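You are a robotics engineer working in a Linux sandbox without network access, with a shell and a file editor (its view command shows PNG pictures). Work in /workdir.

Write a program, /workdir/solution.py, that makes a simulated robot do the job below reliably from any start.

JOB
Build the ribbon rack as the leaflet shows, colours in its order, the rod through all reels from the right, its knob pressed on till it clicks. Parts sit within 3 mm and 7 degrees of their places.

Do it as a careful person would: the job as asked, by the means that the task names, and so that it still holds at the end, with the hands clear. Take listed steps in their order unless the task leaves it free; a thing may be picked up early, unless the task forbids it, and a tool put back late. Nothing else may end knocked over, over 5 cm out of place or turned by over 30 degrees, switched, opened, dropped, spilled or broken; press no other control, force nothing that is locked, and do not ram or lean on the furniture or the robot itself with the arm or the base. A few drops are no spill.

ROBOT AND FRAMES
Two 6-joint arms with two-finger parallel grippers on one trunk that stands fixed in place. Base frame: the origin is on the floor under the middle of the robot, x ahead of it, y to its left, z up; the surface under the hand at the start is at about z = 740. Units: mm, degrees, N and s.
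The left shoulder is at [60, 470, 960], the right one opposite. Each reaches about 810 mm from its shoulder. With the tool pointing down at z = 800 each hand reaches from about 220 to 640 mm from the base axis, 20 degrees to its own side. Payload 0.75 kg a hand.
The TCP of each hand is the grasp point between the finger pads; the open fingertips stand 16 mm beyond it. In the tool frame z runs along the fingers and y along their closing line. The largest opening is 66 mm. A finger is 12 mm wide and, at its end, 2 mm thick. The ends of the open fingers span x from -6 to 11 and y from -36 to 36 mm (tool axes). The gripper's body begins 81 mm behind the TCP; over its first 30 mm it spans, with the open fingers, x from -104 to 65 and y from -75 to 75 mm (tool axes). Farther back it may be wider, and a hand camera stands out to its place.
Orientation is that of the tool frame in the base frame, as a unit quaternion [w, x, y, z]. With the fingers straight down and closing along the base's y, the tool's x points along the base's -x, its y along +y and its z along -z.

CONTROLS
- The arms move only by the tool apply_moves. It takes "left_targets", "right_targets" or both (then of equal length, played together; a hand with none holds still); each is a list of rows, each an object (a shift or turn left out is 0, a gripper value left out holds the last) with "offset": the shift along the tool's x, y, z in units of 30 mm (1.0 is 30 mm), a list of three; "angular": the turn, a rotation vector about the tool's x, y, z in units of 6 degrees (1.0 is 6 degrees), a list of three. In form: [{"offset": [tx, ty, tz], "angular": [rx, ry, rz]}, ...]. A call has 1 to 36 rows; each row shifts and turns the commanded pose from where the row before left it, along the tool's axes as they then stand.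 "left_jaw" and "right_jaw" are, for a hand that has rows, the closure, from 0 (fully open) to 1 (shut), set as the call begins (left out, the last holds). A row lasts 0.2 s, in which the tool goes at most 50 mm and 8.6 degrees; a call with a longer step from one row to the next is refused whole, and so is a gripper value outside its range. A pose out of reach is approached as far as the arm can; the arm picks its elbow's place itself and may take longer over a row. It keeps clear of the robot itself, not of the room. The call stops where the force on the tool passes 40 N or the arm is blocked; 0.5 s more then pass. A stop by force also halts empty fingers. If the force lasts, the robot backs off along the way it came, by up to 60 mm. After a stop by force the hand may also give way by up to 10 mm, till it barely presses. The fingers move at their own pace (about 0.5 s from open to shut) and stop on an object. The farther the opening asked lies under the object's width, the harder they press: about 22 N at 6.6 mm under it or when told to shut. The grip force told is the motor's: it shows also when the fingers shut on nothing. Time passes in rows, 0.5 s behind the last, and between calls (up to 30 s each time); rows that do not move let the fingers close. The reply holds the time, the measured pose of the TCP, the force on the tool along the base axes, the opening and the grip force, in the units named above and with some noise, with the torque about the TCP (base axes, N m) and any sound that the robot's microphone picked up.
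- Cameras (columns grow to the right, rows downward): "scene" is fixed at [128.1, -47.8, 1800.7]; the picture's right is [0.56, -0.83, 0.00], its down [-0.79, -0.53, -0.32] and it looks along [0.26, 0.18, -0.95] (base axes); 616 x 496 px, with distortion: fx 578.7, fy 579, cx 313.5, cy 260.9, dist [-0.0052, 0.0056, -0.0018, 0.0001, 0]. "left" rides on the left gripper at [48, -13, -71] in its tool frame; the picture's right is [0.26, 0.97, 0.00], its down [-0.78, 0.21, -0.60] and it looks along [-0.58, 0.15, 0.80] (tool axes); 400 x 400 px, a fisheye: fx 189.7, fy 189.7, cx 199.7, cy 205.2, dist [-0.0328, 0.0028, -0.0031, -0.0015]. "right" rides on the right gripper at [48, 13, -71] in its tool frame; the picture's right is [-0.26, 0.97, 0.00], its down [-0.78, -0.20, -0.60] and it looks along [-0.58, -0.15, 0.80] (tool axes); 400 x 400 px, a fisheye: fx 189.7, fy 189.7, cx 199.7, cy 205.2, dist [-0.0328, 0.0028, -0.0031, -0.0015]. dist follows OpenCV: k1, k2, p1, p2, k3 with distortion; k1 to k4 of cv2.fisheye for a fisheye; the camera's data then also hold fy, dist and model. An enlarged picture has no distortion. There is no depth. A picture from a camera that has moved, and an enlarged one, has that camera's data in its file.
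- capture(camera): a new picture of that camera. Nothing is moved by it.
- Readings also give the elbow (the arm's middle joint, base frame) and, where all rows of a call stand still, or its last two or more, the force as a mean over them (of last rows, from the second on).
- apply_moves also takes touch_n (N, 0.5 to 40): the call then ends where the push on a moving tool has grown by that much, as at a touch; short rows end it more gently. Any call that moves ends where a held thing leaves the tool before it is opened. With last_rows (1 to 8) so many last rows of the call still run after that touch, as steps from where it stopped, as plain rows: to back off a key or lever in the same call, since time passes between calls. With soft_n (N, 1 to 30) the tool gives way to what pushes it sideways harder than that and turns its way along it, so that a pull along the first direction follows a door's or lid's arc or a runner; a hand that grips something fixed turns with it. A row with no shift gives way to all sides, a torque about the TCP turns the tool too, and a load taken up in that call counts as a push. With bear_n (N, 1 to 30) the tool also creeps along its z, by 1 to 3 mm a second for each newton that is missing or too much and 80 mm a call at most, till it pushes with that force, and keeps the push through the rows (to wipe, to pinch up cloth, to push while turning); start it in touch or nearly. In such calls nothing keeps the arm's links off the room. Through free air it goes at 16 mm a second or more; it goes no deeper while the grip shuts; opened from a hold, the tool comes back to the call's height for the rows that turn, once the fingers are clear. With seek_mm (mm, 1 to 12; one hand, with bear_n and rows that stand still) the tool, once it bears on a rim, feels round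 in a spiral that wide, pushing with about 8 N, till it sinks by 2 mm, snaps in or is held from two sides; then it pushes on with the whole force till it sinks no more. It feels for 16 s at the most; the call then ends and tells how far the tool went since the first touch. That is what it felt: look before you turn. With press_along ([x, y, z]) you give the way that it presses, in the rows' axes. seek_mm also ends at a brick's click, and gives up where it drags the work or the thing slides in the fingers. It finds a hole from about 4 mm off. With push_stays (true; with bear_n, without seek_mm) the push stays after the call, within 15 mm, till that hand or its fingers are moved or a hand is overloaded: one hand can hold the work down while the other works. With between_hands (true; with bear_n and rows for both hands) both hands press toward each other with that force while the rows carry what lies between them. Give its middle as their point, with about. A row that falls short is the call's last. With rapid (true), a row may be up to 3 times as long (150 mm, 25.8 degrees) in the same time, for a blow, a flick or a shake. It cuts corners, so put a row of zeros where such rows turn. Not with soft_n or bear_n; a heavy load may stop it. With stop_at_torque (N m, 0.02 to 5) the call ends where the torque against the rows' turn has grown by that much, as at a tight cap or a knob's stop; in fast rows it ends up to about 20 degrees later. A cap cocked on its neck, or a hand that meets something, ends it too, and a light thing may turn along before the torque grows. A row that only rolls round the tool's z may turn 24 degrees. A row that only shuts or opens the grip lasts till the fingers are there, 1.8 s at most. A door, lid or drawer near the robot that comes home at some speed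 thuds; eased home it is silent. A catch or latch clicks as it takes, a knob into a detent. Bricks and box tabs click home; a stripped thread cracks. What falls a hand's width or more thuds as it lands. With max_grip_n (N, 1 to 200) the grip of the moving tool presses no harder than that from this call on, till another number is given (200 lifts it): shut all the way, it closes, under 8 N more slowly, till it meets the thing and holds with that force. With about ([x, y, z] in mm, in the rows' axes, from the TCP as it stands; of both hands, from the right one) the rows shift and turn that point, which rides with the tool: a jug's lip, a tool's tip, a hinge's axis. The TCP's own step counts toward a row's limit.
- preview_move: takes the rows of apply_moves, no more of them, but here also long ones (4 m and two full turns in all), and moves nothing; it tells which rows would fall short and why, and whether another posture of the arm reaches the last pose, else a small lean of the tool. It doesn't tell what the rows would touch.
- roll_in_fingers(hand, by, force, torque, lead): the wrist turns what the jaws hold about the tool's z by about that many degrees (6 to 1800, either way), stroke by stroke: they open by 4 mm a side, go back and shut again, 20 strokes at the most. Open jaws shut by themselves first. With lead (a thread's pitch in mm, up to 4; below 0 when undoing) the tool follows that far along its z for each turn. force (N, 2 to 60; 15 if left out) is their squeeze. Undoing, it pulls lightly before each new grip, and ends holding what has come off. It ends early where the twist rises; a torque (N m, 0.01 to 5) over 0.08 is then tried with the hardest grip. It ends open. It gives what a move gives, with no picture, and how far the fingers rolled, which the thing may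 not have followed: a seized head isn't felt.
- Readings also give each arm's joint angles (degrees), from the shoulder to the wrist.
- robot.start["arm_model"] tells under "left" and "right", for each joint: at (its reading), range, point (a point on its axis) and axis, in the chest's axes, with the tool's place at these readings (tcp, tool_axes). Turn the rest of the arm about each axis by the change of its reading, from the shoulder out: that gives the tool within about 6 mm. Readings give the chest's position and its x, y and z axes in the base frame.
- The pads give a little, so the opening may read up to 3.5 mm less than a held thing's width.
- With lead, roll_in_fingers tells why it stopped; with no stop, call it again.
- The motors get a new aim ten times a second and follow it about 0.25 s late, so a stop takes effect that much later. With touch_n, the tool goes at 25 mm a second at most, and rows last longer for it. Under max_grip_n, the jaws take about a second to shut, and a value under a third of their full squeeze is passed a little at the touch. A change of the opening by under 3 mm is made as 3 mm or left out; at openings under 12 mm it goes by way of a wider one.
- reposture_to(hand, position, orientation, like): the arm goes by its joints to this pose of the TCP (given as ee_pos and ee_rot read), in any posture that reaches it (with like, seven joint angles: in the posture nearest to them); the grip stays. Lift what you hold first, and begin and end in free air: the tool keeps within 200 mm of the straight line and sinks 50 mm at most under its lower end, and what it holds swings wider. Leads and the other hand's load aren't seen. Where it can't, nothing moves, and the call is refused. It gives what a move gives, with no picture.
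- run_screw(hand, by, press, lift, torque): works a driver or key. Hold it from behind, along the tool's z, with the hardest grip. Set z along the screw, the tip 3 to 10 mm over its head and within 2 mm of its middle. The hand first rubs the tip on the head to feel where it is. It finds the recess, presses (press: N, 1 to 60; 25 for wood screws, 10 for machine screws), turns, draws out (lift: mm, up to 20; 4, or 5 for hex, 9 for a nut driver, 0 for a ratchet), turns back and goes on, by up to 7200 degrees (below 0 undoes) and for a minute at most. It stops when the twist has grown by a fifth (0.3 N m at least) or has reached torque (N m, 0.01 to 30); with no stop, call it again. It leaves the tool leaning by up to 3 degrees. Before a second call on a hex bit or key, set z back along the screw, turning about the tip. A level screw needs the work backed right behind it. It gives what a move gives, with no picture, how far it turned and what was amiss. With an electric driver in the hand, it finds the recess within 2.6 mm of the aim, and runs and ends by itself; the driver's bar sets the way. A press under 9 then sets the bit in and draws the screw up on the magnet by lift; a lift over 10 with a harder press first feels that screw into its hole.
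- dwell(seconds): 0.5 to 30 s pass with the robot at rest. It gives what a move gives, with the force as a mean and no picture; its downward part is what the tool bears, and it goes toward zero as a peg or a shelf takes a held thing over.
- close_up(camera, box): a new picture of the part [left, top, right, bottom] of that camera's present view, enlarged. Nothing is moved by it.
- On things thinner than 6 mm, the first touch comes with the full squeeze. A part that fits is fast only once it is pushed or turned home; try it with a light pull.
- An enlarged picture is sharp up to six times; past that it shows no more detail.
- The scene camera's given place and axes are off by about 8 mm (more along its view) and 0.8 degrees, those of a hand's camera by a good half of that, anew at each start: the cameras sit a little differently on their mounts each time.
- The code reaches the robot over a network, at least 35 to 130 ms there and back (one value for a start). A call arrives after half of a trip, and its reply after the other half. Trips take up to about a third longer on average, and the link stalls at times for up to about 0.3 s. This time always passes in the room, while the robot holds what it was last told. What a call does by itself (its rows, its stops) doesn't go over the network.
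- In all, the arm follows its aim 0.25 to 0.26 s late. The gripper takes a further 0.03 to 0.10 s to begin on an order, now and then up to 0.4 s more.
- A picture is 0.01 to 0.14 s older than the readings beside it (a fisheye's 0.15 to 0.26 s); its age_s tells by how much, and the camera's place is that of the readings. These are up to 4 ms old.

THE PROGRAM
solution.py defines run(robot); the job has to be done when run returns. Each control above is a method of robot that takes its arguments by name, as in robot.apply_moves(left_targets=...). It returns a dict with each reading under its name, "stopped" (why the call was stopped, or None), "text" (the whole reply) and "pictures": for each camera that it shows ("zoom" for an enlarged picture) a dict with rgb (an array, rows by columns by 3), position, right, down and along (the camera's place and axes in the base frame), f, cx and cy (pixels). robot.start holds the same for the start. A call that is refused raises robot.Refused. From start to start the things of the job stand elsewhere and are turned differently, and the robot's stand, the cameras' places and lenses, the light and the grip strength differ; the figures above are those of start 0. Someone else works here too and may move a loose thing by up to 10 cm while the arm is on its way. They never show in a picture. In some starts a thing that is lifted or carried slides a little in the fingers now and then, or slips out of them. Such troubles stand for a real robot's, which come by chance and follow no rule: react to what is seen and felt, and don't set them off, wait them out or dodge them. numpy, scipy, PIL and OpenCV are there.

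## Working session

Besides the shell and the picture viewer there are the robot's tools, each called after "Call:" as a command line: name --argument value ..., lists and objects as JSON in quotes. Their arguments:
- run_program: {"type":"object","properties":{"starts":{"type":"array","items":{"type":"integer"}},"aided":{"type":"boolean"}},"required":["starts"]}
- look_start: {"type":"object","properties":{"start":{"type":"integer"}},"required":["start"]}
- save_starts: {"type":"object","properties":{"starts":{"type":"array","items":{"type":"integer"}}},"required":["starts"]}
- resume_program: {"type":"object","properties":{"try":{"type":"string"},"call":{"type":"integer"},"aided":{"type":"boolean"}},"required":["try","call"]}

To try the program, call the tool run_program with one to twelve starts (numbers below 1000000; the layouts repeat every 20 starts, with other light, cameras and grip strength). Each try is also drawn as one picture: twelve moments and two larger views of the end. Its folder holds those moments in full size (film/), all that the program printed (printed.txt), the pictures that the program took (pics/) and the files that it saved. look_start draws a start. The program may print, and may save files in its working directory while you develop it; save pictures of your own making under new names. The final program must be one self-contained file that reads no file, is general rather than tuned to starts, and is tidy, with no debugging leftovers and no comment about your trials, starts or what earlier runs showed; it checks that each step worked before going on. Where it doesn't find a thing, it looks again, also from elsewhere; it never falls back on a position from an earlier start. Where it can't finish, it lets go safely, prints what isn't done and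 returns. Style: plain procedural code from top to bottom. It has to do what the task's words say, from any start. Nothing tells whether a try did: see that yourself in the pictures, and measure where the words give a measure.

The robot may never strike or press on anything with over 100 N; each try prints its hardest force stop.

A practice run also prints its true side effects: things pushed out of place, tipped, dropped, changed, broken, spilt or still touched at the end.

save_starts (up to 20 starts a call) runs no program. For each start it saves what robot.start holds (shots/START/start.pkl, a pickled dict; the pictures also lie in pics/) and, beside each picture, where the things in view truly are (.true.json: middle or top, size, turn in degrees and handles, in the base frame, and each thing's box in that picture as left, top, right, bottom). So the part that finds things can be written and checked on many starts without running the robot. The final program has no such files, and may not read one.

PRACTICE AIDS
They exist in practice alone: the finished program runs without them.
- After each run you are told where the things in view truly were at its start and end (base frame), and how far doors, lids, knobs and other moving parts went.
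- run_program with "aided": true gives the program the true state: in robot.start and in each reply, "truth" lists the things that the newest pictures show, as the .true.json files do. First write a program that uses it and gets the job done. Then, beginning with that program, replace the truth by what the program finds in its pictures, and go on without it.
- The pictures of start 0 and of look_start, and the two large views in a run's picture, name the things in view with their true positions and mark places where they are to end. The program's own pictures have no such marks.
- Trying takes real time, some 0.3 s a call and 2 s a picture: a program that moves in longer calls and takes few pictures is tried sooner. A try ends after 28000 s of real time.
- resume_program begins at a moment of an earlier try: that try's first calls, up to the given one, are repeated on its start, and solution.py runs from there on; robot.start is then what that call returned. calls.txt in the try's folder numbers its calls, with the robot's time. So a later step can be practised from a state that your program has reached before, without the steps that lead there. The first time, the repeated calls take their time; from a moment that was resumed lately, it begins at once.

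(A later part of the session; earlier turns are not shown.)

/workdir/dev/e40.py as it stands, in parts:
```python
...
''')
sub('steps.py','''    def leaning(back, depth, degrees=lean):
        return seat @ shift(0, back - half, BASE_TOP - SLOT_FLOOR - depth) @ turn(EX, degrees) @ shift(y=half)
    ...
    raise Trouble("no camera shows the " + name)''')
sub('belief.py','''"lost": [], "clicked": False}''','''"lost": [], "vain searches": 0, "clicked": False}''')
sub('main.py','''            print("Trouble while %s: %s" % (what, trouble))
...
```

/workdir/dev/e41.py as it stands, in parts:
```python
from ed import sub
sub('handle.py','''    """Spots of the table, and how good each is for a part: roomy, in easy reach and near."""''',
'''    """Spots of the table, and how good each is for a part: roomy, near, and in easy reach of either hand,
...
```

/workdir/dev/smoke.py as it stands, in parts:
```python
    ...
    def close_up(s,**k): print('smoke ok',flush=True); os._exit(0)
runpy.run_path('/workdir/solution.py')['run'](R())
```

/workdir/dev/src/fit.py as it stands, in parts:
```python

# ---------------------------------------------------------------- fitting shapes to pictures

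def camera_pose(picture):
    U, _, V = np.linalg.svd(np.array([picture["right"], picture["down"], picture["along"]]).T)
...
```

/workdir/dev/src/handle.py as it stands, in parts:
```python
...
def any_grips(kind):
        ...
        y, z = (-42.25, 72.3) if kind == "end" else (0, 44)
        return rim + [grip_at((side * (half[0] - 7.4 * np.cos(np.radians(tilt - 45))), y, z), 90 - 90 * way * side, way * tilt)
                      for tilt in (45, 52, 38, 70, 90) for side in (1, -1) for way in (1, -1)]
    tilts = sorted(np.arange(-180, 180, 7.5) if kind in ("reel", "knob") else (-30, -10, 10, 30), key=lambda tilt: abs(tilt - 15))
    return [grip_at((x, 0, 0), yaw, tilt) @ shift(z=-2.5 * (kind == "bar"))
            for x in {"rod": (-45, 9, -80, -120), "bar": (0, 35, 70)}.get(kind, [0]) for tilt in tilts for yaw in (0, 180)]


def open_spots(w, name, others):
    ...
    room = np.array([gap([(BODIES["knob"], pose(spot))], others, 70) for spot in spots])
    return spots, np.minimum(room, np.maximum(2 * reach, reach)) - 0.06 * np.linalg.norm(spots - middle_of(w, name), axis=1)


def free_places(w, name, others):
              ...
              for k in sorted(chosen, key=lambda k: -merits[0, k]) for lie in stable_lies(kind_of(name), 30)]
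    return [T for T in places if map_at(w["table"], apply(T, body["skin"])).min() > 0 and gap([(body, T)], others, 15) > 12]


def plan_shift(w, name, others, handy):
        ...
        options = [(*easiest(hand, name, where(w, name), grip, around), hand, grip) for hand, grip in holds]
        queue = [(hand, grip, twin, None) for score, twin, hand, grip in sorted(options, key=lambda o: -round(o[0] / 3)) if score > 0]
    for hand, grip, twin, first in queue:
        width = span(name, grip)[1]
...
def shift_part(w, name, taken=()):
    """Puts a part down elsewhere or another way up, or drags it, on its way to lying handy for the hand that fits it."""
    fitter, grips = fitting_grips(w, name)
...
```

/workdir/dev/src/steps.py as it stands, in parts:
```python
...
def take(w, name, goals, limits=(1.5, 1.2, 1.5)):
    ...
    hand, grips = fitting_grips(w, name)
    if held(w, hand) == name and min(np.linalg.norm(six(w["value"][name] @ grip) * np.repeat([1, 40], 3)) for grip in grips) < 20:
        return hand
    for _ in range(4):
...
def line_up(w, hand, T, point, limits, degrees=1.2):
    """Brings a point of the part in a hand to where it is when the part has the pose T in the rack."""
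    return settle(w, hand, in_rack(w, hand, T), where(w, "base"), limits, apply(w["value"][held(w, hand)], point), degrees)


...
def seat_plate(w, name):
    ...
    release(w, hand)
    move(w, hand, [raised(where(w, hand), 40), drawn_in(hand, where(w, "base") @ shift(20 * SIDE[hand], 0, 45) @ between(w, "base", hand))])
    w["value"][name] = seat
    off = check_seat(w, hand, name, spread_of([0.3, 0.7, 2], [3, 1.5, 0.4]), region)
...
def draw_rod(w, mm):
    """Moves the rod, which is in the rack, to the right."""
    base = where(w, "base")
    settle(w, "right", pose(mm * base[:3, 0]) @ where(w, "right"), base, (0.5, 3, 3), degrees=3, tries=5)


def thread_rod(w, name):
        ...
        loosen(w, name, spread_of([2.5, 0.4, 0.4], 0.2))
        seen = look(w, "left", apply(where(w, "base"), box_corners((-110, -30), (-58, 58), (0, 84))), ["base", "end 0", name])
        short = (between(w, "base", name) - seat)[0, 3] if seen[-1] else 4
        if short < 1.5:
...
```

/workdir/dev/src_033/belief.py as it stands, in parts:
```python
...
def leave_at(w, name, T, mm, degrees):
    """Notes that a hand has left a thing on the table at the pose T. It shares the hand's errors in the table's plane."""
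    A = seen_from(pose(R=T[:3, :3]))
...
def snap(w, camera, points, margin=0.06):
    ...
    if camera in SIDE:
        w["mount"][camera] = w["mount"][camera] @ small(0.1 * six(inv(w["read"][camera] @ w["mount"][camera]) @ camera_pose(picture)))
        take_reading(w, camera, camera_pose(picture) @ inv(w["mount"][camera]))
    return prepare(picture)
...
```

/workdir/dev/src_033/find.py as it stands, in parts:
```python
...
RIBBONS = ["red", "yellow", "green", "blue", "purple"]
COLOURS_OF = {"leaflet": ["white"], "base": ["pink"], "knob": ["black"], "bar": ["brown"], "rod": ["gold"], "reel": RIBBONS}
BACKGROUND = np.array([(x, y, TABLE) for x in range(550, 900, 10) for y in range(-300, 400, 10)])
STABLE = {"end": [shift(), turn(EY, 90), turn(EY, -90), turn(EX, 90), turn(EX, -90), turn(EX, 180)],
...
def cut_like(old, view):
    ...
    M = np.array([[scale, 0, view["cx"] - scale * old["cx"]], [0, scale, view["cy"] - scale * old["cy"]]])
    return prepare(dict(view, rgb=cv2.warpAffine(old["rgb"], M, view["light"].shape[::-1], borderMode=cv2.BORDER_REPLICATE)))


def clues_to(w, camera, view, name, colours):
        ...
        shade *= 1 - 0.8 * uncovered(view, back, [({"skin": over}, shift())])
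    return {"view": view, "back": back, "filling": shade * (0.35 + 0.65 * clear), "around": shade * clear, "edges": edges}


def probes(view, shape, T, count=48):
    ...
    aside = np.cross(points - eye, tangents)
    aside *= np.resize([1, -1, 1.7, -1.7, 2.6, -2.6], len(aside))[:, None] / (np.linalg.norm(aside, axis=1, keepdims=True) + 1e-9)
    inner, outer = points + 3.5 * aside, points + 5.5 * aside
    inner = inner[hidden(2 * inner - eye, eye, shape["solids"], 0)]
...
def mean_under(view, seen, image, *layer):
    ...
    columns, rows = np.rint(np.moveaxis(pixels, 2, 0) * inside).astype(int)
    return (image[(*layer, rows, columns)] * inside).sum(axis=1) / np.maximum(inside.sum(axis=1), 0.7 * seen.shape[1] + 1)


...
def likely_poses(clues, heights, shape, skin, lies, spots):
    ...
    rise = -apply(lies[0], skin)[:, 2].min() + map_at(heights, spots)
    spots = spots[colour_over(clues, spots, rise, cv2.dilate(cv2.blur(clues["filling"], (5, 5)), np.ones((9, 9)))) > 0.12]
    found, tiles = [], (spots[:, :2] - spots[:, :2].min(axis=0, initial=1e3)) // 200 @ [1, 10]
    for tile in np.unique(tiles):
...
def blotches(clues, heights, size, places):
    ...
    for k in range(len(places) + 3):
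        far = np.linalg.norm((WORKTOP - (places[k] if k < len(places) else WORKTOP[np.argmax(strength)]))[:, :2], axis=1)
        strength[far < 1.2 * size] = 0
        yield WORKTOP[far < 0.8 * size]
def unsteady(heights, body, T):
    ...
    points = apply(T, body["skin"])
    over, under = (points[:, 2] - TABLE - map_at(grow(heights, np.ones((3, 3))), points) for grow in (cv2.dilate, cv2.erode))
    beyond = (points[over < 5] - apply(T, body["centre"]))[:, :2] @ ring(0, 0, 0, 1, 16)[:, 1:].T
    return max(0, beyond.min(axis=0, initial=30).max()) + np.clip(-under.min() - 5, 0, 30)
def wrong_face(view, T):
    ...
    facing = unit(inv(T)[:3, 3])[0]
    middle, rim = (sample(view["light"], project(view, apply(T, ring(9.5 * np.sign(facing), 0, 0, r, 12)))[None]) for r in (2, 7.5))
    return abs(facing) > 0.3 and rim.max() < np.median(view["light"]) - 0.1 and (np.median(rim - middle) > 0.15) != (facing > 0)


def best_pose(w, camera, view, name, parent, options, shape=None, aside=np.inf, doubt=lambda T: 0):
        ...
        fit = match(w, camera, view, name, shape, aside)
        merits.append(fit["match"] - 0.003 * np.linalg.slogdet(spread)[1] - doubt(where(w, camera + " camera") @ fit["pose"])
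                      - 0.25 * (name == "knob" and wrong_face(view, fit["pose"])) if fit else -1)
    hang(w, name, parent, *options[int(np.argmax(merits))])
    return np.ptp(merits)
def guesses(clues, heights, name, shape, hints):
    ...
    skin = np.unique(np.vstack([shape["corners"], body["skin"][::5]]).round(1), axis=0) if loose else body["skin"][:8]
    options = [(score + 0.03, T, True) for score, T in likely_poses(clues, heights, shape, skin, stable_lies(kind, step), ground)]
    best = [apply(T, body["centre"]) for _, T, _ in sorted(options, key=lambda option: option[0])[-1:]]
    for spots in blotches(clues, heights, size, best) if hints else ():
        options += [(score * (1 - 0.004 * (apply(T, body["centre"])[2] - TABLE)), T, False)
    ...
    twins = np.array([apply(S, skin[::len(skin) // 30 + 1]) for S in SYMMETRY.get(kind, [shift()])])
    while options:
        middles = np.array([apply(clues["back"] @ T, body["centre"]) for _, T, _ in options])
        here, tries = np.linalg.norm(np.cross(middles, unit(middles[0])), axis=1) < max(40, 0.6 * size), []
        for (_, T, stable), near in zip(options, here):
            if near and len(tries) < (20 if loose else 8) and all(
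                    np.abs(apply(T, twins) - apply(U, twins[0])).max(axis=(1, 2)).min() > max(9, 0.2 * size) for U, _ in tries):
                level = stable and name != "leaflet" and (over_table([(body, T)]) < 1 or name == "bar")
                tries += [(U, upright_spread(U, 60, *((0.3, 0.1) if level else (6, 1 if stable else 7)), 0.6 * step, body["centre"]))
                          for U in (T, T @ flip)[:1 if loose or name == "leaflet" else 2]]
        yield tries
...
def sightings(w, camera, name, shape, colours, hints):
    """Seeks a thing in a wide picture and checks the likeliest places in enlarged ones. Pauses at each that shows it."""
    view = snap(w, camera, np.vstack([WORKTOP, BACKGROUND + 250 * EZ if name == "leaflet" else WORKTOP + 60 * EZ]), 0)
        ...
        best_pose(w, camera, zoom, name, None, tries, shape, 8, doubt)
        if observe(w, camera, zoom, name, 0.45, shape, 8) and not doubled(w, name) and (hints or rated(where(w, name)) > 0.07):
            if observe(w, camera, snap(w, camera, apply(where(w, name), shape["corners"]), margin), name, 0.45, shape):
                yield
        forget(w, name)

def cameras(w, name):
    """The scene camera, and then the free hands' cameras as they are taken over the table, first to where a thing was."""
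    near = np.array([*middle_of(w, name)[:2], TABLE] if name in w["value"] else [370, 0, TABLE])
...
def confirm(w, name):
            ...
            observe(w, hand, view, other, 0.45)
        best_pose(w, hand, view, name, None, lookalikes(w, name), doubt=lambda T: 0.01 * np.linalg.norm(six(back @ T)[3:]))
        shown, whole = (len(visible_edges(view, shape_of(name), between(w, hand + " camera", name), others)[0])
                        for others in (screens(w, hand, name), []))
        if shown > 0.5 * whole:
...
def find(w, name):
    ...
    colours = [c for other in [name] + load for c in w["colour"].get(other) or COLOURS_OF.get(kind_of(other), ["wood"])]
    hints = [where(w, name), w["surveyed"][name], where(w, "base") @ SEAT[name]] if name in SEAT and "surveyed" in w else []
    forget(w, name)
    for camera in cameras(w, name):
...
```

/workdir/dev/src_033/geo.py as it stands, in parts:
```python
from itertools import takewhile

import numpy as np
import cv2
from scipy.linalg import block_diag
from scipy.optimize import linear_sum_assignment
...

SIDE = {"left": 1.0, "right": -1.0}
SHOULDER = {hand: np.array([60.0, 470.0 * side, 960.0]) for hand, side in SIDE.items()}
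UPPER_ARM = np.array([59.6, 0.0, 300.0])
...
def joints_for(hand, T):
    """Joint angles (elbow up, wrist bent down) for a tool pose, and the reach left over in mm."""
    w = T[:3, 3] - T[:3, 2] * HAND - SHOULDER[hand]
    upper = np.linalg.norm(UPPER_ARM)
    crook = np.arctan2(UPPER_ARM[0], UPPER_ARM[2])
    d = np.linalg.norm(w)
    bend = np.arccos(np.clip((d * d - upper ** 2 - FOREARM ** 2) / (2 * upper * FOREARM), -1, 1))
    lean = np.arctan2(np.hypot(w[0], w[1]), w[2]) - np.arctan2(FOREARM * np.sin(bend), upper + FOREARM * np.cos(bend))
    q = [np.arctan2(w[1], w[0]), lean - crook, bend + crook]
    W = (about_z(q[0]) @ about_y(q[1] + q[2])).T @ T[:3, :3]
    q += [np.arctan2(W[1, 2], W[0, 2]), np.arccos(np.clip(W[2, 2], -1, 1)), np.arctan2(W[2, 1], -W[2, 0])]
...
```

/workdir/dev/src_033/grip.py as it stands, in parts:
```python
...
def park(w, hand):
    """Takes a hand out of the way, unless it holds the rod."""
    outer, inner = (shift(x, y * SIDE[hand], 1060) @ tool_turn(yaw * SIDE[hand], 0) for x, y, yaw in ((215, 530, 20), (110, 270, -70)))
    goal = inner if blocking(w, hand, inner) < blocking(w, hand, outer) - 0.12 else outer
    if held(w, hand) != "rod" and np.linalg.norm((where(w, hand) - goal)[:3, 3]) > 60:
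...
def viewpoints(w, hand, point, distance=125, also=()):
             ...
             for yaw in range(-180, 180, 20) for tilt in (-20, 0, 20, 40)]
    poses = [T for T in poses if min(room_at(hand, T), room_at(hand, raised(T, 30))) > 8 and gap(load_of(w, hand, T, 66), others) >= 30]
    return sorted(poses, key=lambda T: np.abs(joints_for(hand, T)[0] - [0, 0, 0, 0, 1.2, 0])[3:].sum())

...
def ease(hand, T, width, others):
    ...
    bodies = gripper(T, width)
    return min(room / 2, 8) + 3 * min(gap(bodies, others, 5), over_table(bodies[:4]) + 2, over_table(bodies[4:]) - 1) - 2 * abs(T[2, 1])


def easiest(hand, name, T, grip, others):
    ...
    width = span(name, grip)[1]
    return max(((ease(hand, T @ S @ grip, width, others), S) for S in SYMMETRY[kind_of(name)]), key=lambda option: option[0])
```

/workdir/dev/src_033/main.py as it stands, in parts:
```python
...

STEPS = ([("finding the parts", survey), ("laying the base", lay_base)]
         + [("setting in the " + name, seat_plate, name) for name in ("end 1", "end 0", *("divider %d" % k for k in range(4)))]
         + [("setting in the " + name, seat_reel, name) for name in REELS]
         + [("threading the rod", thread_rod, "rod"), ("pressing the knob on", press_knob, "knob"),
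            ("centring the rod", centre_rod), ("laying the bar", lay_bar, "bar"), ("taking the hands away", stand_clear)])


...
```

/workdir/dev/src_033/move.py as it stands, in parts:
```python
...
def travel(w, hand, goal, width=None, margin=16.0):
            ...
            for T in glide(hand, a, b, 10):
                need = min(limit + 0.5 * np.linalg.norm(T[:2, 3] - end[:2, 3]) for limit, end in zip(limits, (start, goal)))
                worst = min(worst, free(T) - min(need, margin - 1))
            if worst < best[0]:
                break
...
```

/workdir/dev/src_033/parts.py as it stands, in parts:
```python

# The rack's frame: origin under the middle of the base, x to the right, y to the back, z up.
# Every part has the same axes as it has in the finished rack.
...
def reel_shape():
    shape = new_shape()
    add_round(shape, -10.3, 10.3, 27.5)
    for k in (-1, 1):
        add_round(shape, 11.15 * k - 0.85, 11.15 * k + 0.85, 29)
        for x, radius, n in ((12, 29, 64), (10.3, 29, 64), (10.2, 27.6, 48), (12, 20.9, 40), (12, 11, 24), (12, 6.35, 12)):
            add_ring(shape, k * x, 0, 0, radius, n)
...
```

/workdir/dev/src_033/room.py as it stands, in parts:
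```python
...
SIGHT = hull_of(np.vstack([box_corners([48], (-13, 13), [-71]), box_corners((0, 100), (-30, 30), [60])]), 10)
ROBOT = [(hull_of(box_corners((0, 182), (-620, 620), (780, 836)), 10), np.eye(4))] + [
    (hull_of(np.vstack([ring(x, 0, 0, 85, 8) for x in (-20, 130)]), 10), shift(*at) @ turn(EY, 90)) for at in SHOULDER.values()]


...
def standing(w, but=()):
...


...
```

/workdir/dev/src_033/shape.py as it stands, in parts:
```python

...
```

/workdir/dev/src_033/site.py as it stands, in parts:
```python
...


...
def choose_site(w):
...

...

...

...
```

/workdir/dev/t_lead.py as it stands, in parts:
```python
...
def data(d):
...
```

```bash
cd /workdir/dev; cat > replay.py <<'E'
"""replay.py run... : feeds a run's recorded replies to solution.py and tells where its calls first differ"""
import pickle,runpy,os,sys,glob,time,numpy as np
from PIL import Image
def flat(x):
    if isinstance(x,dict): return [v for k in sorted(x) for v in flat(x[k])]
    if isinstance(x,(list,tuple)): return [v for y in x for v in flat(y)]
    return [] if isinstance(x,str) else [float(x)]
class Stop(BaseException): pass
class R:
    class Refused(Exception): pass
    def __init__(s,run):
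        d='/workdir/runs/'+run; c=pickle.load(open(d+'/calls.pkl','rb')); s.start=c['start']; s.calls=c['calls']; s.k=0; s.worst=0
        s.pics=sorted(glob.glob(d+'/pics/*_zoom.png'),key=lambda f:int(os.path.basename(f).split('_')[0]))
    def __getattr__(s,n):
        def f(**k):
            if s.k==len(s.calls): raise Stop('more calls than recorded')
            n0,k0,r=s.calls[s.k]; s.k+=1; a,b=flat(k),flat(k0)
            if n!=n0 or len(a)!=len(b) or np.abs(np.subtract(a,b)).max()>(1.5 if n=='close_up' else 0.02):
                raise Stop('differs at call %d of %d: %s/%s %s'%(s.k,len(s.calls),n,n0,np.abs(np.subtract(a,b)).max() if len(a)==len(b) else (len(a),len(b))))
            s.worst=max(s.worst,np.abs(np.subtract(a,b)).max())
            if isinstance(r,str): raise s.Refused(r)
            if n=='close_up': r['pictures']['zoom']['rgb']=np.array(Image.open(s.pics.pop(0)).convert('RGB'))
            return r
        return f
os.makedirs('/tmp/sm',exist_ok=True); os.chdir('/tmp/sm')
for run in sys.argv[1:]:
    r=R(run); t=time.time()
    try: runpy.run_path(os.environ.get('SOL','/workdir/solution.py'),{'print':lambda *a:None})['run'](r); print(run,'same to the end',r.k,len(r.calls),end=' ')
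    except Stop as e: print(run,e,end=' ')
    print('worst %.1e, %.0f s'%(r.worst,time.time()-t),flush=True)
E
export OMP_NUM_THREADS=1 OPENBLAS_NUM_THREADS=1; cp ../solution.py /tmp/pre_tidy.py; (SOL=/tmp/pre_tidy.py python3 replay.py 033_start213 033_start219 > /tmp/r1.txt 2>&1 &) ; SOL=/tmp/pre_tidy.py python3 replay.py 033_start207 033_start238; sleep 45; cat /tmp/r1.txt
```

```text
033_start207 same to the end 472 472 worst 0.0e+00, 93 s
033_start238 same to the end 415 415 worst 0.0e+00, 85 s
033_start213 same to the end 507 507 worst 0.0e+00, 159 s
```

```bash
cd /workdir/dev; python3 - <<'E'
from ed import sub
sub('geo.py','from itertools import takewhile\n\nimport numpy as np\nimport cv2\n','''"""Builds the ribbon rack in the leaflet's order: base, ends, dividers, reels, rod, knob and guide bar.

Things are found by fitting their edges to enlarged pictures. The arms' readings are some millimetres
and degrees off, so each grip and each fit is lined up by the hands' cameras and checked afterwards.
A step that fails is begun again, once what was dropped or moved has been found.

Poses are 4 x 4 matrices in mm. The dict w holds all that is known of the world. run() is at the end.
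"""
from itertools import takewhile

import cv2
import numpy as np
''')
sub('geo.py','\nSIDE = {','\n\n# ---------------------------------------------------------------- poses, and the arms\' geometry\n\nSIDE = {')
sub('geo.py','''    w = T[:3, 3] - T[:3, 2] * HAND - SHOULDER[hand]
    upper = np.linalg.norm(UPPER_ARM)
    crook = np.arctan2(UPPER_ARM[0], UPPER_ARM[2])
    d = np.linalg.norm(w)
    bend = np.arccos(np.clip((d * d - upper ** 2 - FOREARM ** 2) / (2 * upper * FOREARM), -1, 1))
    lean = np.arctan2(np.hypot(w[0], w[1]), w[2]) - np.arctan2(FOREARM * np.sin(bend), upper + FOREARM * np.cos(bend))
    q = [np.arctan2(w[1], w[0]), lean - crook, bend + crook]
''','''    x, y, z = wrist = T[:3, 3] - T[:3, 2] * HAND - SHOULDER[hand]
    upper = np.linalg.norm(UPPER_ARM)
    crook = np.arctan2(UPPER_ARM[0], UPPER_ARM[2])
    d = np.linalg.norm(wrist)
    bend = np.arccos(np.clip((d * d - upper ** 2 - FOREARM ** 2) / (2 * upper * FOREARM), -1, 1))
    lean = np.arctan2(np.hypot(x, y), z) - np.arctan2(FOREARM * np.sin(bend), upper + FOREARM * np.cos(bend))
    q = [np.arctan2(y, x), lean - crook, bend + crook]
''')
sub('shape.py','# ---------------------------------------------------------------- shapes of the parts','# ---------------------------------------------------------------- shapes')
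sub('parts.py',"# The rack's frame:","# ---------------------------------------------------------------- the parts and their holders\n# The rack's frame:")
sub('parts.py','''    add_round(shape, -10.3, 10.3, 27.5)
''','''    add_round(shape, -10.3, 10.3, 27.5)
    rings = ((12, 29, 64), (10.3, 29, 64), (10.2, 27.6, 48), (12, 20.9, 40), (12, 11, 24), (12, 6.35, 12))
''')
sub('parts.py','for x, radius, n in ((12, 29, 64), (10.3, 29, 64), (10.2, 27.6, 48), (12, 20.9, 40), (12, 11, 24), (12, 6.35, 12)):','for x, radius, n in rings:')
sub('fit.py','\n# ---------------------------------------------------------------- fitting shapes','\n\n# ---------------------------------------------------------------- fitting shapes')
sub('belief.py','''"""Notes that a hand has left a thing on the table at the pose T. It shares the hand's errors in the table's plane."""''','''"""Notes that a hand has left a thing on the table at the pose T. It shares the hand's level errors."""''')
sub('belief.py','''        w["mount"][camera] = w["mount"][camera] @ small(0.1 * six(inv(w["read"][camera] @ w["mount"][camera]) @ camera_pose(picture)))
''','''        mount = w["mount"][camera]
        w["mount"][camera] = mount @ small(0.1 * six(inv(w["read"][camera] @ mount) @ camera_pose(picture)))
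''')
sub('room.py','''ROBOT = [(hull_of(box_corners((0, 182), (-620, 620), (780, 836)), 10), np.eye(4))] + [
    (hull_of(np.vstack([ring(x, 0, 0, 85, 8) for x in (-20, 130)]), 10), shift(*at) @ turn(EY, 90)) for at in SHOULDER.values()]
''','''PLATFORM = hull_of(box_corners((0, 182), (-620, 620), (780, 836)), 10)
COLUMN = hull_of(np.vstack([ring(x, 0, 0, 85, 8) for x in (-20, 130)]), 10)
ROBOT = [(PLATFORM, np.eye(4))] + [(COLUMN, shift(*at) @ turn(EY, 90)) for at in SHOULDER.values()]
''')
sub('room.py','''    return ROBOT + [(body_of(name), where(w, name)) for name in w["things"] if name not in but and w["parent"][name] not in SIDE]
''','''    names = [name for name in w["things"] if name not in but and w["parent"][name] not in SIDE]
    return ROBOT + [(body_of(name), where(w, name)) for name in names]
''')
sub('move.py','''                need = min(limit + 0.5 * np.linalg.norm(T[:2, 3] - end[:2, 3]) for limit, end in zip(limits, (start, goal)))
''','''                need = min(limit + 0.5 * np.linalg.norm(T[:2, 3] - end[:2, 3])
                           for limit, end in zip(limits, (start, goal)))
''')
sub('grip.py','''    outer, inner = (shift(x, y * SIDE[hand], 1060) @ tool_turn(yaw * SIDE[hand], 0) for x, y, yaw in ((215, 530, 20), (110, 270, -70)))
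''','''    outer = shift(215, 530 * SIDE[hand], 1060) @ tool_turn(20 * SIDE[hand], 0)
    inner = shift(110, 270 * SIDE[hand], 1060) @ tool_turn(-70 * SIDE[hand], 0)
''')
sub('grip.py','''    poses = [T for T in poses if min(room_at(hand, T), room_at(hand, raised(T, 30))) > 8 and gap(load_of(w, hand, T, 66), others) >= 30]
''','''    poses = [T for T in poses if min(room_at(hand, T), room_at(hand, raised(T, 30))) > 8]
    poses = [T for T in poses if gap(load_of(w, hand, T, 66), others) >= 30]
''')
sub('grip.py','''    return min(room / 2, 8) + 3 * min(gap(bodies, others, 5), over_table(bodies[:4]) + 2, over_table(bodies[4:]) - 1) - 2 * abs(T[2, 1])
''','''    clearance = min(gap(bodies, others, 5), over_table(bodies[:4]) + 2, over_table(bodies[4:]) - 1)
    return min(room / 2, 8) + 3 * clearance - 2 * abs(T[2, 1])
''')
sub('grip.py','''    return max(((ease(hand, T @ S @ grip, width, others), S) for S in SYMMETRY[kind_of(name)]), key=lambda option: option[0])
''','''    options = [(ease(hand, T @ S @ grip, width, others), S) for S in SYMMETRY[kind_of(name)]]
    return max(options, key=lambda option: option[0])
''')
sub('find.py','''"bar": ["brown"], "rod": ["gold"], "reel": RIBBONS}''','''"bar": ["brown"], "rod": ["gold"],
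              "reel": RIBBONS}''')
sub('find.py','''    return prepare(dict(view, rgb=cv2.warpAffine(old["rgb"], M, view["light"].shape[::-1], borderMode=cv2.BORDER_REPLICATE)))
''','''    rgb = cv2.warpAffine(old["rgb"], M, view["light"].shape[::-1], borderMode=cv2.BORDER_REPLICATE)
    return prepare(dict(view, rgb=rgb))
''')
sub('find.py','''    return {"view": view, "back": back, "filling": shade * (0.35 + 0.65 * clear), "around": shade * clear, "edges": edges}
''','''    return {"view": view, "back": back, "edges": edges,
            "filling": shade * (0.35 + 0.65 * clear), "around": shade * clear}
''')
sub('find.py','''    aside *= np.resize([1, -1, 1.7, -1.7, 2.6, -2.6], len(aside))[:, None] / (np.linalg.norm(aside, axis=1, keepdims=True) + 1e-9)
''','''    lengths = np.resize([1, -1, 1.7, -1.7, 2.6, -2.6], len(aside))
    aside *= lengths[:, None] / (np.linalg.norm(aside, axis=1, keepdims=True) + 1e-9)
''')
sub('find.py','''    return (image[(*layer, rows, columns)] * inside).sum(axis=1) / np.maximum(inside.sum(axis=1), 0.7 * seen.shape[1] + 1)
''','''    count = np.maximum(inside.sum(axis=1), 0.7 * seen.shape[1] + 1)
    return (image[(*layer, rows, columns)] * inside).sum(axis=1) / count
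''')
sub('find.py','''    spots = spots[colour_over(clues, spots, rise, cv2.dilate(cv2.blur(clues["filling"], (5, 5)), np.ones((9, 9)))) > 0.12]
''','''    nearby = cv2.dilate(cv2.blur(clues["filling"], (5, 5)), np.ones((9, 9)))
    spots = spots[colour_over(clues, spots, rise, nearby) > 0.12]
''')
sub('find.py','''        far = np.linalg.norm((WORKTOP - (places[k] if k < len(places) else WORKTOP[np.argmax(strength)]))[:, :2], axis=1)
''','''        middle = places[k] if k < len(places) else WORKTOP[np.argmax(strength)]
        far = np.linalg.norm((WORKTOP - middle)[:, :2], axis=1)
''')
sub('find.py','''    over, under = (points[:, 2] - TABLE - map_at(grow(heights, np.ones((3, 3))), points) for grow in (cv2.dilate, cv2.erode))
''','''    over = points[:, 2] - TABLE - map_at(cv2.dilate(heights, np.ones((3, 3))), points)
    under = points[:, 2] - TABLE - map_at(cv2.erode(heights, np.ones((3, 3))), points)
''')
sub('find.py','''    middle, rim = (sample(view["light"], project(view, apply(T, ring(9.5 * np.sign(facing), 0, 0, r, 12)))[None]) for r in (2, 7.5))
    return abs(facing) > 0.3 and rim.max() < np.median(view["light"]) - 0.1 and (np.median(rim - middle) > 0.15) != (facing > 0)
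''','''    middle, rim = (sample(view["light"], project(view, apply(T, ring(9.5 * np.sign(facing), 0, 0, radius, 12)))[None])
                   for radius in (2, 7.5))
    shown = abs(facing) > 0.3 and rim.max() < np.median(view["light"]) - 0.1
    return shown and (np.median(rim - middle) > 0.15) != (facing > 0)
''')
sub('find.py','''        merits.append(fit["match"] - 0.003 * np.linalg.slogdet(spread)[1] - doubt(where(w, camera + " camera") @ fit["pose"])
''','''        merits.append(fit["match"] - 0.003 * np.linalg.slogdet(spread)[1]
                      - doubt(where(w, camera + " camera") @ fit["pose"])
''')
sub('find.py','''    options = [(score + 0.03, T, True) for score, T in likely_poses(clues, heights, shape, skin, stable_lies(kind, step), ground)]
''','''    options = [(score + 0.03, T, True)
               for score, T in likely_poses(clues, heights, shape, skin, stable_lies(kind, step), ground)]
''')
sub('find.py','''    while options:
        middles =''','''
    def differ(T, U):
        return np.abs(apply(T, twins) - apply(U, twins[0])).max(axis=(1, 2)).min() > max(9, 0.2 * size)

    while options:
        middles =''')
sub('find.py','''            if near and len(tries) < (20 if loose else 8) and all(
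                    np.abs(apply(T, twins) - apply(U, twins[0])).max(axis=(1, 2)).min() > max(9, 0.2 * size) for U, _ in tries):
''','''            if near and len(tries) < (20 if loose else 8) and all(differ(T, U) for U, _ in tries):
''')
sub('find.py','''                tries += [(U, upright_spread(U, 60, *((0.3, 0.1) if level else (6, 1 if stable else 7)), 0.6 * step, body["centre"]))
''','''                up, tip = (0.3, 0.1) if level else (6, 1 if stable else 7)
                tries += [(U, upright_spread(U, 60, up, tip, 0.6 * step, body["centre"]))
''')
sub('find.py','"""Seeks a thing in a wide picture and checks the likeliest places in enlarged ones. Pauses at each that shows it."""','"""Seeks a thing in a wide picture and checks the likeliest places in enlarged ones. Pauses at each find."""')
sub('find.py','''        if observe(w, camera, zoom, name, 0.45, shape, 8) and not doubled(w, name) and (hints or rated(where(w, name)) > 0.07):
            if observe(w, camera, snap(w, camera, apply(where(w, name), shape["corners"]), margin), name, 0.45, shape):
                yield
''','''        fitted = observe(w, camera, zoom, name, 0.45, shape, 8) and not doubled(w, name)
        if fitted and (hints or rated(where(w, name)) > 0.07):
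            zoom = snap(w, camera, apply(where(w, name), shape["corners"]), margin)
            if observe(w, camera, zoom, name, 0.45, shape):
                yield
''')
sub('find.py','''"""The scene camera, and then the free hands' cameras as they are taken over the table, first to where a thing was."""''','''"""The scene camera, and then the free hands' cameras, taken over the table, first to where a thing was."""''')
sub('find.py','''        best_pose(w, hand, view, name, None, lookalikes(w, name), doubt=lambda T: 0.01 * np.linalg.norm(six(back @ T)[3:]))
''','''        best_pose(w, hand, view, name, None, lookalikes(w, name),
                  doubt=lambda T: 0.01 * np.linalg.norm(six(back @ T)[3:]))
''')
sub('find.py','''    hints = [where(w, name), w["surveyed"][name], where(w, "base") @ SEAT[name]] if name in SEAT and "surveyed" in w else []
''','''    again = name in SEAT and "surveyed" in w
    hints = [where(w, name), w["surveyed"][name], where(w, "base") @ SEAT[name]] if again else []
''')
sub('handle.py','''        return rim + [grip_at((side * (half[0] - 7.4 * np.cos(np.radians(tilt - 45))), y, z), 90 - 90 * way * side, way * tilt)
                      for tilt in (45, 52, 38, 70, 90) for side in (1, -1) for way in (1, -1)]
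    tilts = sorted(np.arange(-180, 180, 7.5) if kind in ("reel", "knob") else (-30, -10, 10, 30), key=lambda tilt: abs(tilt - 15))
    return [grip_at((x, 0, 0), yaw, tilt) @ shift(z=-2.5 * (kind == "bar"))
            for x in {"rod": (-45, 9, -80, -120), "bar": (0, 35, 70)}.get(kind, [0]) for tilt in tilts for yaw in (0, 180)]
''','''        depths = {tilt: half[0] - 7.4 * np.cos(np.radians(tilt - 45)) for tilt in (45, 52, 38, 70, 90)}
        return rim + [grip_at((side * x, y, z), 90 - 90 * way * side, way * tilt)
                      for tilt, x in depths.items() for side in (1, -1) for way in (1, -1)]
    tilts = np.arange(-180, 180, 7.5) if kind in ("reel", "knob") else (-30, -10, 10, 30)
    return [grip_at((x, 0, 0), yaw, tilt) @ shift(z=-2.5 * (kind == "bar"))
            for x in {"rod": (-45, 9, -80, -120), "bar": (0, 35, 70)}.get(kind, [0])
            for tilt in sorted(tilts, key=lambda tilt: abs(tilt - 15)) for yaw in (0, 180)]
''')
sub('handle.py','''    return spots, np.minimum(room, np.maximum(2 * reach, reach)) - 0.06 * np.linalg.norm(spots - middle_of(w, name), axis=1)
''','''    far = np.linalg.norm(spots - middle_of(w, name), axis=1)
    return spots, np.minimum(room, np.maximum(2 * reach, reach)) - 0.06 * far
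''')
sub('handle.py','''    return [T for T in places if map_at(w["table"], apply(T, body["skin"])).min() > 0 and gap([(body, T)], others, 15) > 12]
''','''    places = [T for T in places if map_at(w["table"], apply(T, body["skin"])).min() > 0]
    return [T for T in places if gap([(body, T)], others, 15) > 12]
''')
sub('handle.py','''        queue = [(hand, grip, twin, None) for score, twin, hand, grip in sorted(options, key=lambda o: -round(o[0] / 3)) if score > 0]
''','''        options.sort(key=lambda option: -round(option[0] / 3))
        queue = [(hand, grip, twin, None) for score, twin, hand, grip in options if score > 0]
''')
sub('handle.py','"""Puts a part down elsewhere or another way up, or drags it, on its way to lying handy for the hand that fits it."""','"""Puts a part down elsewhere or another way up, or drags it, to get it handy for the hand that fits it."""')
sub('site.py','''RACK_WORK += [("right", [shift(x, ROD_Y, 65) @ turn(EX, roll) @ grip_at((0, 0, 0), 180, 25) for roll in (0, -20)]) for x in (95, 300)]
''','''RACK_WORK += [("right", [shift(x, ROD_Y, 65) @ turn(EX, roll) @ grip_at((0, 0, 0), 180, 25) for roll in (0, -20)])
              for x in (95, 300)]
''')
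sub('site.py','''        return np.min([np.max([np.minimum(room, most) for room, most in zip(ways, (28, 9))], axis=0) for ways in rooms], axis=0)
''','''        best = [np.max([np.minimum(room, most) for room, most in zip(ways, (28, 9))], axis=0) for ways in rooms]
        return np.min(best, axis=0)
''')
sub('site.py','''    def distance(name, xs, ys):
''','''    def distance(name):
''')
sub('site.py','''        return np.maximum(np.maximum(xs[0] - x, x - xs[1]), np.maximum(ys[0] - y, y - ys[1])).min(axis=1)
''','''        return np.maximum(np.abs(x) - 100, np.abs(y) - 58).min(axis=1)
''')
sub('site.py','distance(name, (-100, 100), (-58, 58))','distance(name)',0)
sub('site.py','''    score = 0.5 * np.minimum(free, 30) - 4 * np.maximum(15 - free, 0) - 20 * np.maximum(10 - free, 0) - 10 * loose["knob"] - 14 * loose["bar"]
    score -= 30 * (inside == 0) + 0.15 * np.maximum(lever - 480, 0) + 0.01 * np.linalg.norm(grid[:, :2] - now[:2, 3], axis=1)
    score[0] += 10 + 10 * loose["knob"][0] + 14 * loose["bar"][0]
    worth, best = lambda room: room - 3 * np.maximum(9 - room, 0), (-np.inf, 0)
''','''    far = np.linalg.norm(grid[:, :2] - now[:2, 3], axis=1)
    score = 0.5 * np.minimum(free, 30) - 4 * np.maximum(15 - free, 0) - 20 * np.maximum(10 - free, 0) - clutter
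    score -= 30 * (inside == 0) + 0.15 * np.maximum(lever - 480, 0) + 0.01 * far
    score[0] += 10 + clutter[0]
    best = (-np.inf, 0)
''')
sub('site.py','''    loose = {name: distance(name) < 20 for name in ("knob", "bar")}
''','''    clutter = 10 * (distance("knob") < 20) + 14 * (distance("bar") < 20)
''')
sub('site.py','''    room = least([ARM_REACH''','''    def worth(room):
        return room - 3 * np.maximum(9 - room, 0)

    room = least([ARM_REACH''')
sub('site.py','''                    if min(room_at(hand, raised(now @ grip, z)) for z in (0, 45)) > 8 and gap(gripper(now @ grip, 58), others) > 10:
''','''                    room = min(room_at(hand, raised(now @ grip, z)) for z in (0, 45))
                    if room > 8 and gap(gripper(now @ grip, 58), others) > 10:
''')
sub('steps.py','''    if held(w, hand) == name and min(np.linalg.norm(six(w["value"][name] @ grip) * np.repeat([1, 40], 3)) for grip in grips) < 20:
''','''    misfit = min(np.linalg.norm(six(w["value"][name] @ grip) * np.repeat([1, 40], 3)) for grip in grips)
    if held(w, hand) == name and misfit < 20:
''')
sub('steps.py','''    return settle(w, hand, in_rack(w, hand, T), where(w, "base"), limits, apply(w["value"][held(w, hand)], point), degrees)
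''','''    in_tool = apply(w["value"][held(w, hand)], point)
    return settle(w, hand, in_rack(w, hand, T), where(w, "base"), limits, in_tool, degrees)
''')
sub('steps.py','''    move(w, hand, [raised(where(w, hand), 40), drawn_in(hand, where(w, "base") @ shift(20 * SIDE[hand], 0, 45) @ between(w, "base", hand))])
''','''    beside = where(w, "base") @ shift(20 * SIDE[hand], 0, 45) @ between(w, "base", hand)
    move(w, hand, [raised(where(w, hand), 40), drawn_in(hand, beside)])
''')
sub('steps.py','''        seen = look(w, "left", apply(where(w, "base"), box_corners((-110, -30), (-58, 58), (0, 84))), ["base", "end 0", name])
''','''        region = apply(where(w, "base"), box_corners((-110, -30), (-58, 58), (0, 84)))
        seen = look(w, "left", region, ["base", "end 0", name])
''')
sub('steps.py','''    base = where(w, "base")
    watch(w, "left", apply(base, (-70, NOTCH_Y, 75)), base[:3, :3] @ [0.2, 1, -0.6], gripper(in_rack(w, hand, seat), 25), (170, 200))
''','''    base, laying = where(w, "base"), gripper(in_rack(w, hand, seat), 25)
    watch(w, "left", apply(base, (-70, NOTCH_Y, 75)), base[:3, :3] @ [0.2, 1, -0.6], laying, (170, 200))
''')
sub('main.py','''STEPS = ([("finding the parts", survey), ("laying the base", lay_base)]
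         + [("setting in the " + name, seat_plate, name) for name in ("end 1", "end 0", *("divider %d" % k for k in range(4)))]
         + [("setting in the " + name, seat_reel, name) for name in REELS]
         + [("threading the rod", thread_rod, "rod"), ("pressing the knob on", press_knob, "knob"),
            ("centring the rod", centre_rod), ("laying the bar", lay_bar, "bar"), ("taking the hands away", stand_clear)])
''','''STEPS = [("finding the parts", survey),
         ("laying the base", lay_base),
         *[("setting in the " + name, seat_plate, name) for name in ("end 1", "end 0")],
         *[("setting in the divider %d" % k, seat_plate, "divider %d" % k) for k in range(4)],
         *[("setting in the " + name, seat_reel, name) for name in REELS],
         ("threading the rod", thread_rod, "rod"),
         ("pressing the knob on", press_knob, "knob"),
         ("centring the rod", centre_rod),
         ("laying the bar", lay_bar, "bar"),
         ("taking the hands away", stand_clear)]
''')
E
./b.sh; awk 'length>120' ../solution.py; python3 lint.py; python3 smoke.py; grep -n -B3 '^# ------' ../solution.py | grep -v '^[0-9]*-$' | grep -v '^--' | cut -c1-110; cat /tmp/r1.txt
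```

```text
unused globals ['COLUMN', 'seat_plate', 'seat_reel', 'z']
smoke ok
16-from scipy.spatial import ConvexHull
19:# ---------------------------------------------------------------- poses, and the arms' geometry
136-    return np.array(q), ARM_REACH - d
139:# ---------------------------------------------------------------- shapes
246-    return result
249:# ---------------------------------------------------------------- the parts and their holders
428:# ---------------------------------------------------------------- fitting shapes to pictures
600-    return max(fits, key=lambda fit: fit["match"] - 0.002 * fit["odd"], default=None)
603:# ---------------------------------------------------------------- what is known, and how well
747-    return w
750:# ---------------------------------------------------------------- looking
804-    return True
807:# ---------------------------------------------------------------- keeping clear of things
893-    return min((body["skin"] @ T[2, :3]).min() + T[2, 3] for body, T in movers) - TABLE
896:# ---------------------------------------------------------------- moving
1115-        command(w, {hand: [np.where(way != 0, q + sag + way * strain + 0.75 * step, aim)] * 2})
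1118:# ---------------------------------------------------------------- gripping
1349-    return max(options, key=lambda option: option[0])
1352:# ---------------------------------------------------------------- finding things
1776-    map_table(w)
1779:# ---------------------------------------------------------------- shifting loose parts about
1956-    put_down(w, hand, T)
1959:# ---------------------------------------------------------------- a place to build in
2100-    raise Trouble("the base did not get to its place")
2103:# ---------------------------------------------------------------- putting the parts in
2482-        raise Trouble("the bar does not lie in its place")
2485:# ---------------------------------------------------------------- the job
033_start213 same to the end 507 507 worst 0.0e+00, 159 s
033_start219 same to the end 438 438 worst 0.0e+00, 72 s
```

```bash
cd /workdir/dev; sed -n 420,430p ../solution.py; cp ../solution.py /tmp/tidy.py; export SOL=/tmp/tidy.py OMP_NUM_THREADS=1 OPENBLAS_NUM_THREADS=1; python3 replay.py 033_start213 033_start219 033_start239 > /tmp/r1.txt 2>&1 & python3 replay.py 033_start207 033_start238 033_start202 033_start218; wait; cat /tmp/r1.txt
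```

```text
    return name.split()[0]


def shape_of(name):
    return SHAPES[kind_of(name)]



# ---------------------------------------------------------------- fitting shapes to pictures

def camera_pose(picture):
033_start207 same to the end 472 472 worst 0.0e+00, 96 s
033_start238 same to the end 415 415 worst 0.0e+00, 84 s
033_start202 differs at call 378 of 420: apply_moves/apply_moves 0.325518987616556 worst 0.0e+00, 86 s
033_start218 differs at call 72 of 511: reposture_to/apply_moves (14, 175) worst 0.0e+00, 54 s
033_start213 same to the end 507 507 worst 0.0e+00, 168 s
033_start219 same to the end 438 438 worst 0.0e+00, 83 s
033_start239 differs at call 345 of 401: apply_moves/apply_moves 0.31816562977727103 worst 0.0e+00, 73 s
```

```bash
cd /workdir/dev; sed -i '1{/^$/d}' src/fit.py; python3 lg.py 033_start202 366 390 'STEP|settle|CENTRED|match left (reel|knob)' | cut -c1-120 | head -40; ./b.sh debug; python3 smoke.py
```

```text
375 STEP centring the rod
377 match left knob n 14 m 0.82 odd 14.3 chg [11.3 -0.0 -0.2 -0.0 0.0 -0.0]
377 match left reel 0 n 202 m 0.47 odd 9.4 chg [-1.6 1.1 -0.4 -0.0 -2.7 -1.3]
377 match left reel 1 n 272 m 0.75 odd 4.5 chg [-2.3 0.7 0.5 0.0 -1.7 0.8]
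377 match left reel 2 n 126 m 0.61 odd 8.0 chg [-2.5 1.4 0.7 0.0 -0.3 -0.1]
377 match left reel 3 n 112 m 0.64 odd 13.8 chg [-3.5 1.4 0.5 0.0 -2.9 0.2]
377 match left reel 4 n 45 m 0.54 odd 10.5 chg [-3.2 1.7 0.4 -0.0 -0.7 -1.2]
381 settle right True 4 from [-14.3 0. 0.] [0. 0. 0.] to [0.3 -2.2 -0.4] [-0.5 -0.6 -0.8]
382 match left knob n 52 m 0.73 odd 5.5 chg [-4.0 0.7 0.3 -0. -0.1 -0.1]
382 match left reel 0 n 181 m 0.48 odd 11.4 chg [-0.7 1.6 -0.2 -0.0 -2.8 -1.0]
382 match left reel 1 n 239 m 0.48 odd 12.3 chg [-1.6 1.0 0.8 -0.0 -3.1 -2.9]
382 match left reel 2 n 115 m 0.66 odd 11.4 chg [-2.6 1.8 0.8 -0. -0.3 0.5]
382 match left reel 3 n 112 m 0.60 odd 12.2 chg [-4.2 1.4 0.4 0.0 -2.8 0.1]
382 match left reel 4 n 103 m 0.43 odd 18.4 chg [-6.0 2.0 0.4 -0. -0.8 0.1]
387 settle right False 5 from [2.7 -0. 0.] [0. 0. 0.] to [-1.9 -0.1 3.3] [0.3 0.2 0.3]
388 match left knob n 50 m 0.75 odd 6.2 chg [1.0 1.0 0.4 -0.0 -0.0 -0.1]
388 match left reel 0 n 133 m 0.63 odd 10.1 chg [2.5 1.6 -0.1 -0.0 -0.9 -0.2]
388 match left reel 1 n 169 m 0.64 odd 5.1 chg [2.4 1.3 -0.1 -0.0 -0.5 -0.4]
388 match left reel 2 n 288 m 0.70 odd 6.3 chg [1.6 1.4 0. -0.0 -0.2 -0.4]
388 match left reel 3 n 202 m 0.64 odd 2.6 chg [0.5 0.9 -0.2 -0.0 1.0 0.1]
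388 match left reel 4 n 130 m 0.67 odd 4.5 chg [-1.0 1.2 -0.3 -0.0 0.6 0.4]
390 settle right True 2 from [-0.9 0. 0.] [0. 0. 0.] to [0.3 0.4 -1.3] [0.0 -0.2 -0.1]
smoke ok
```

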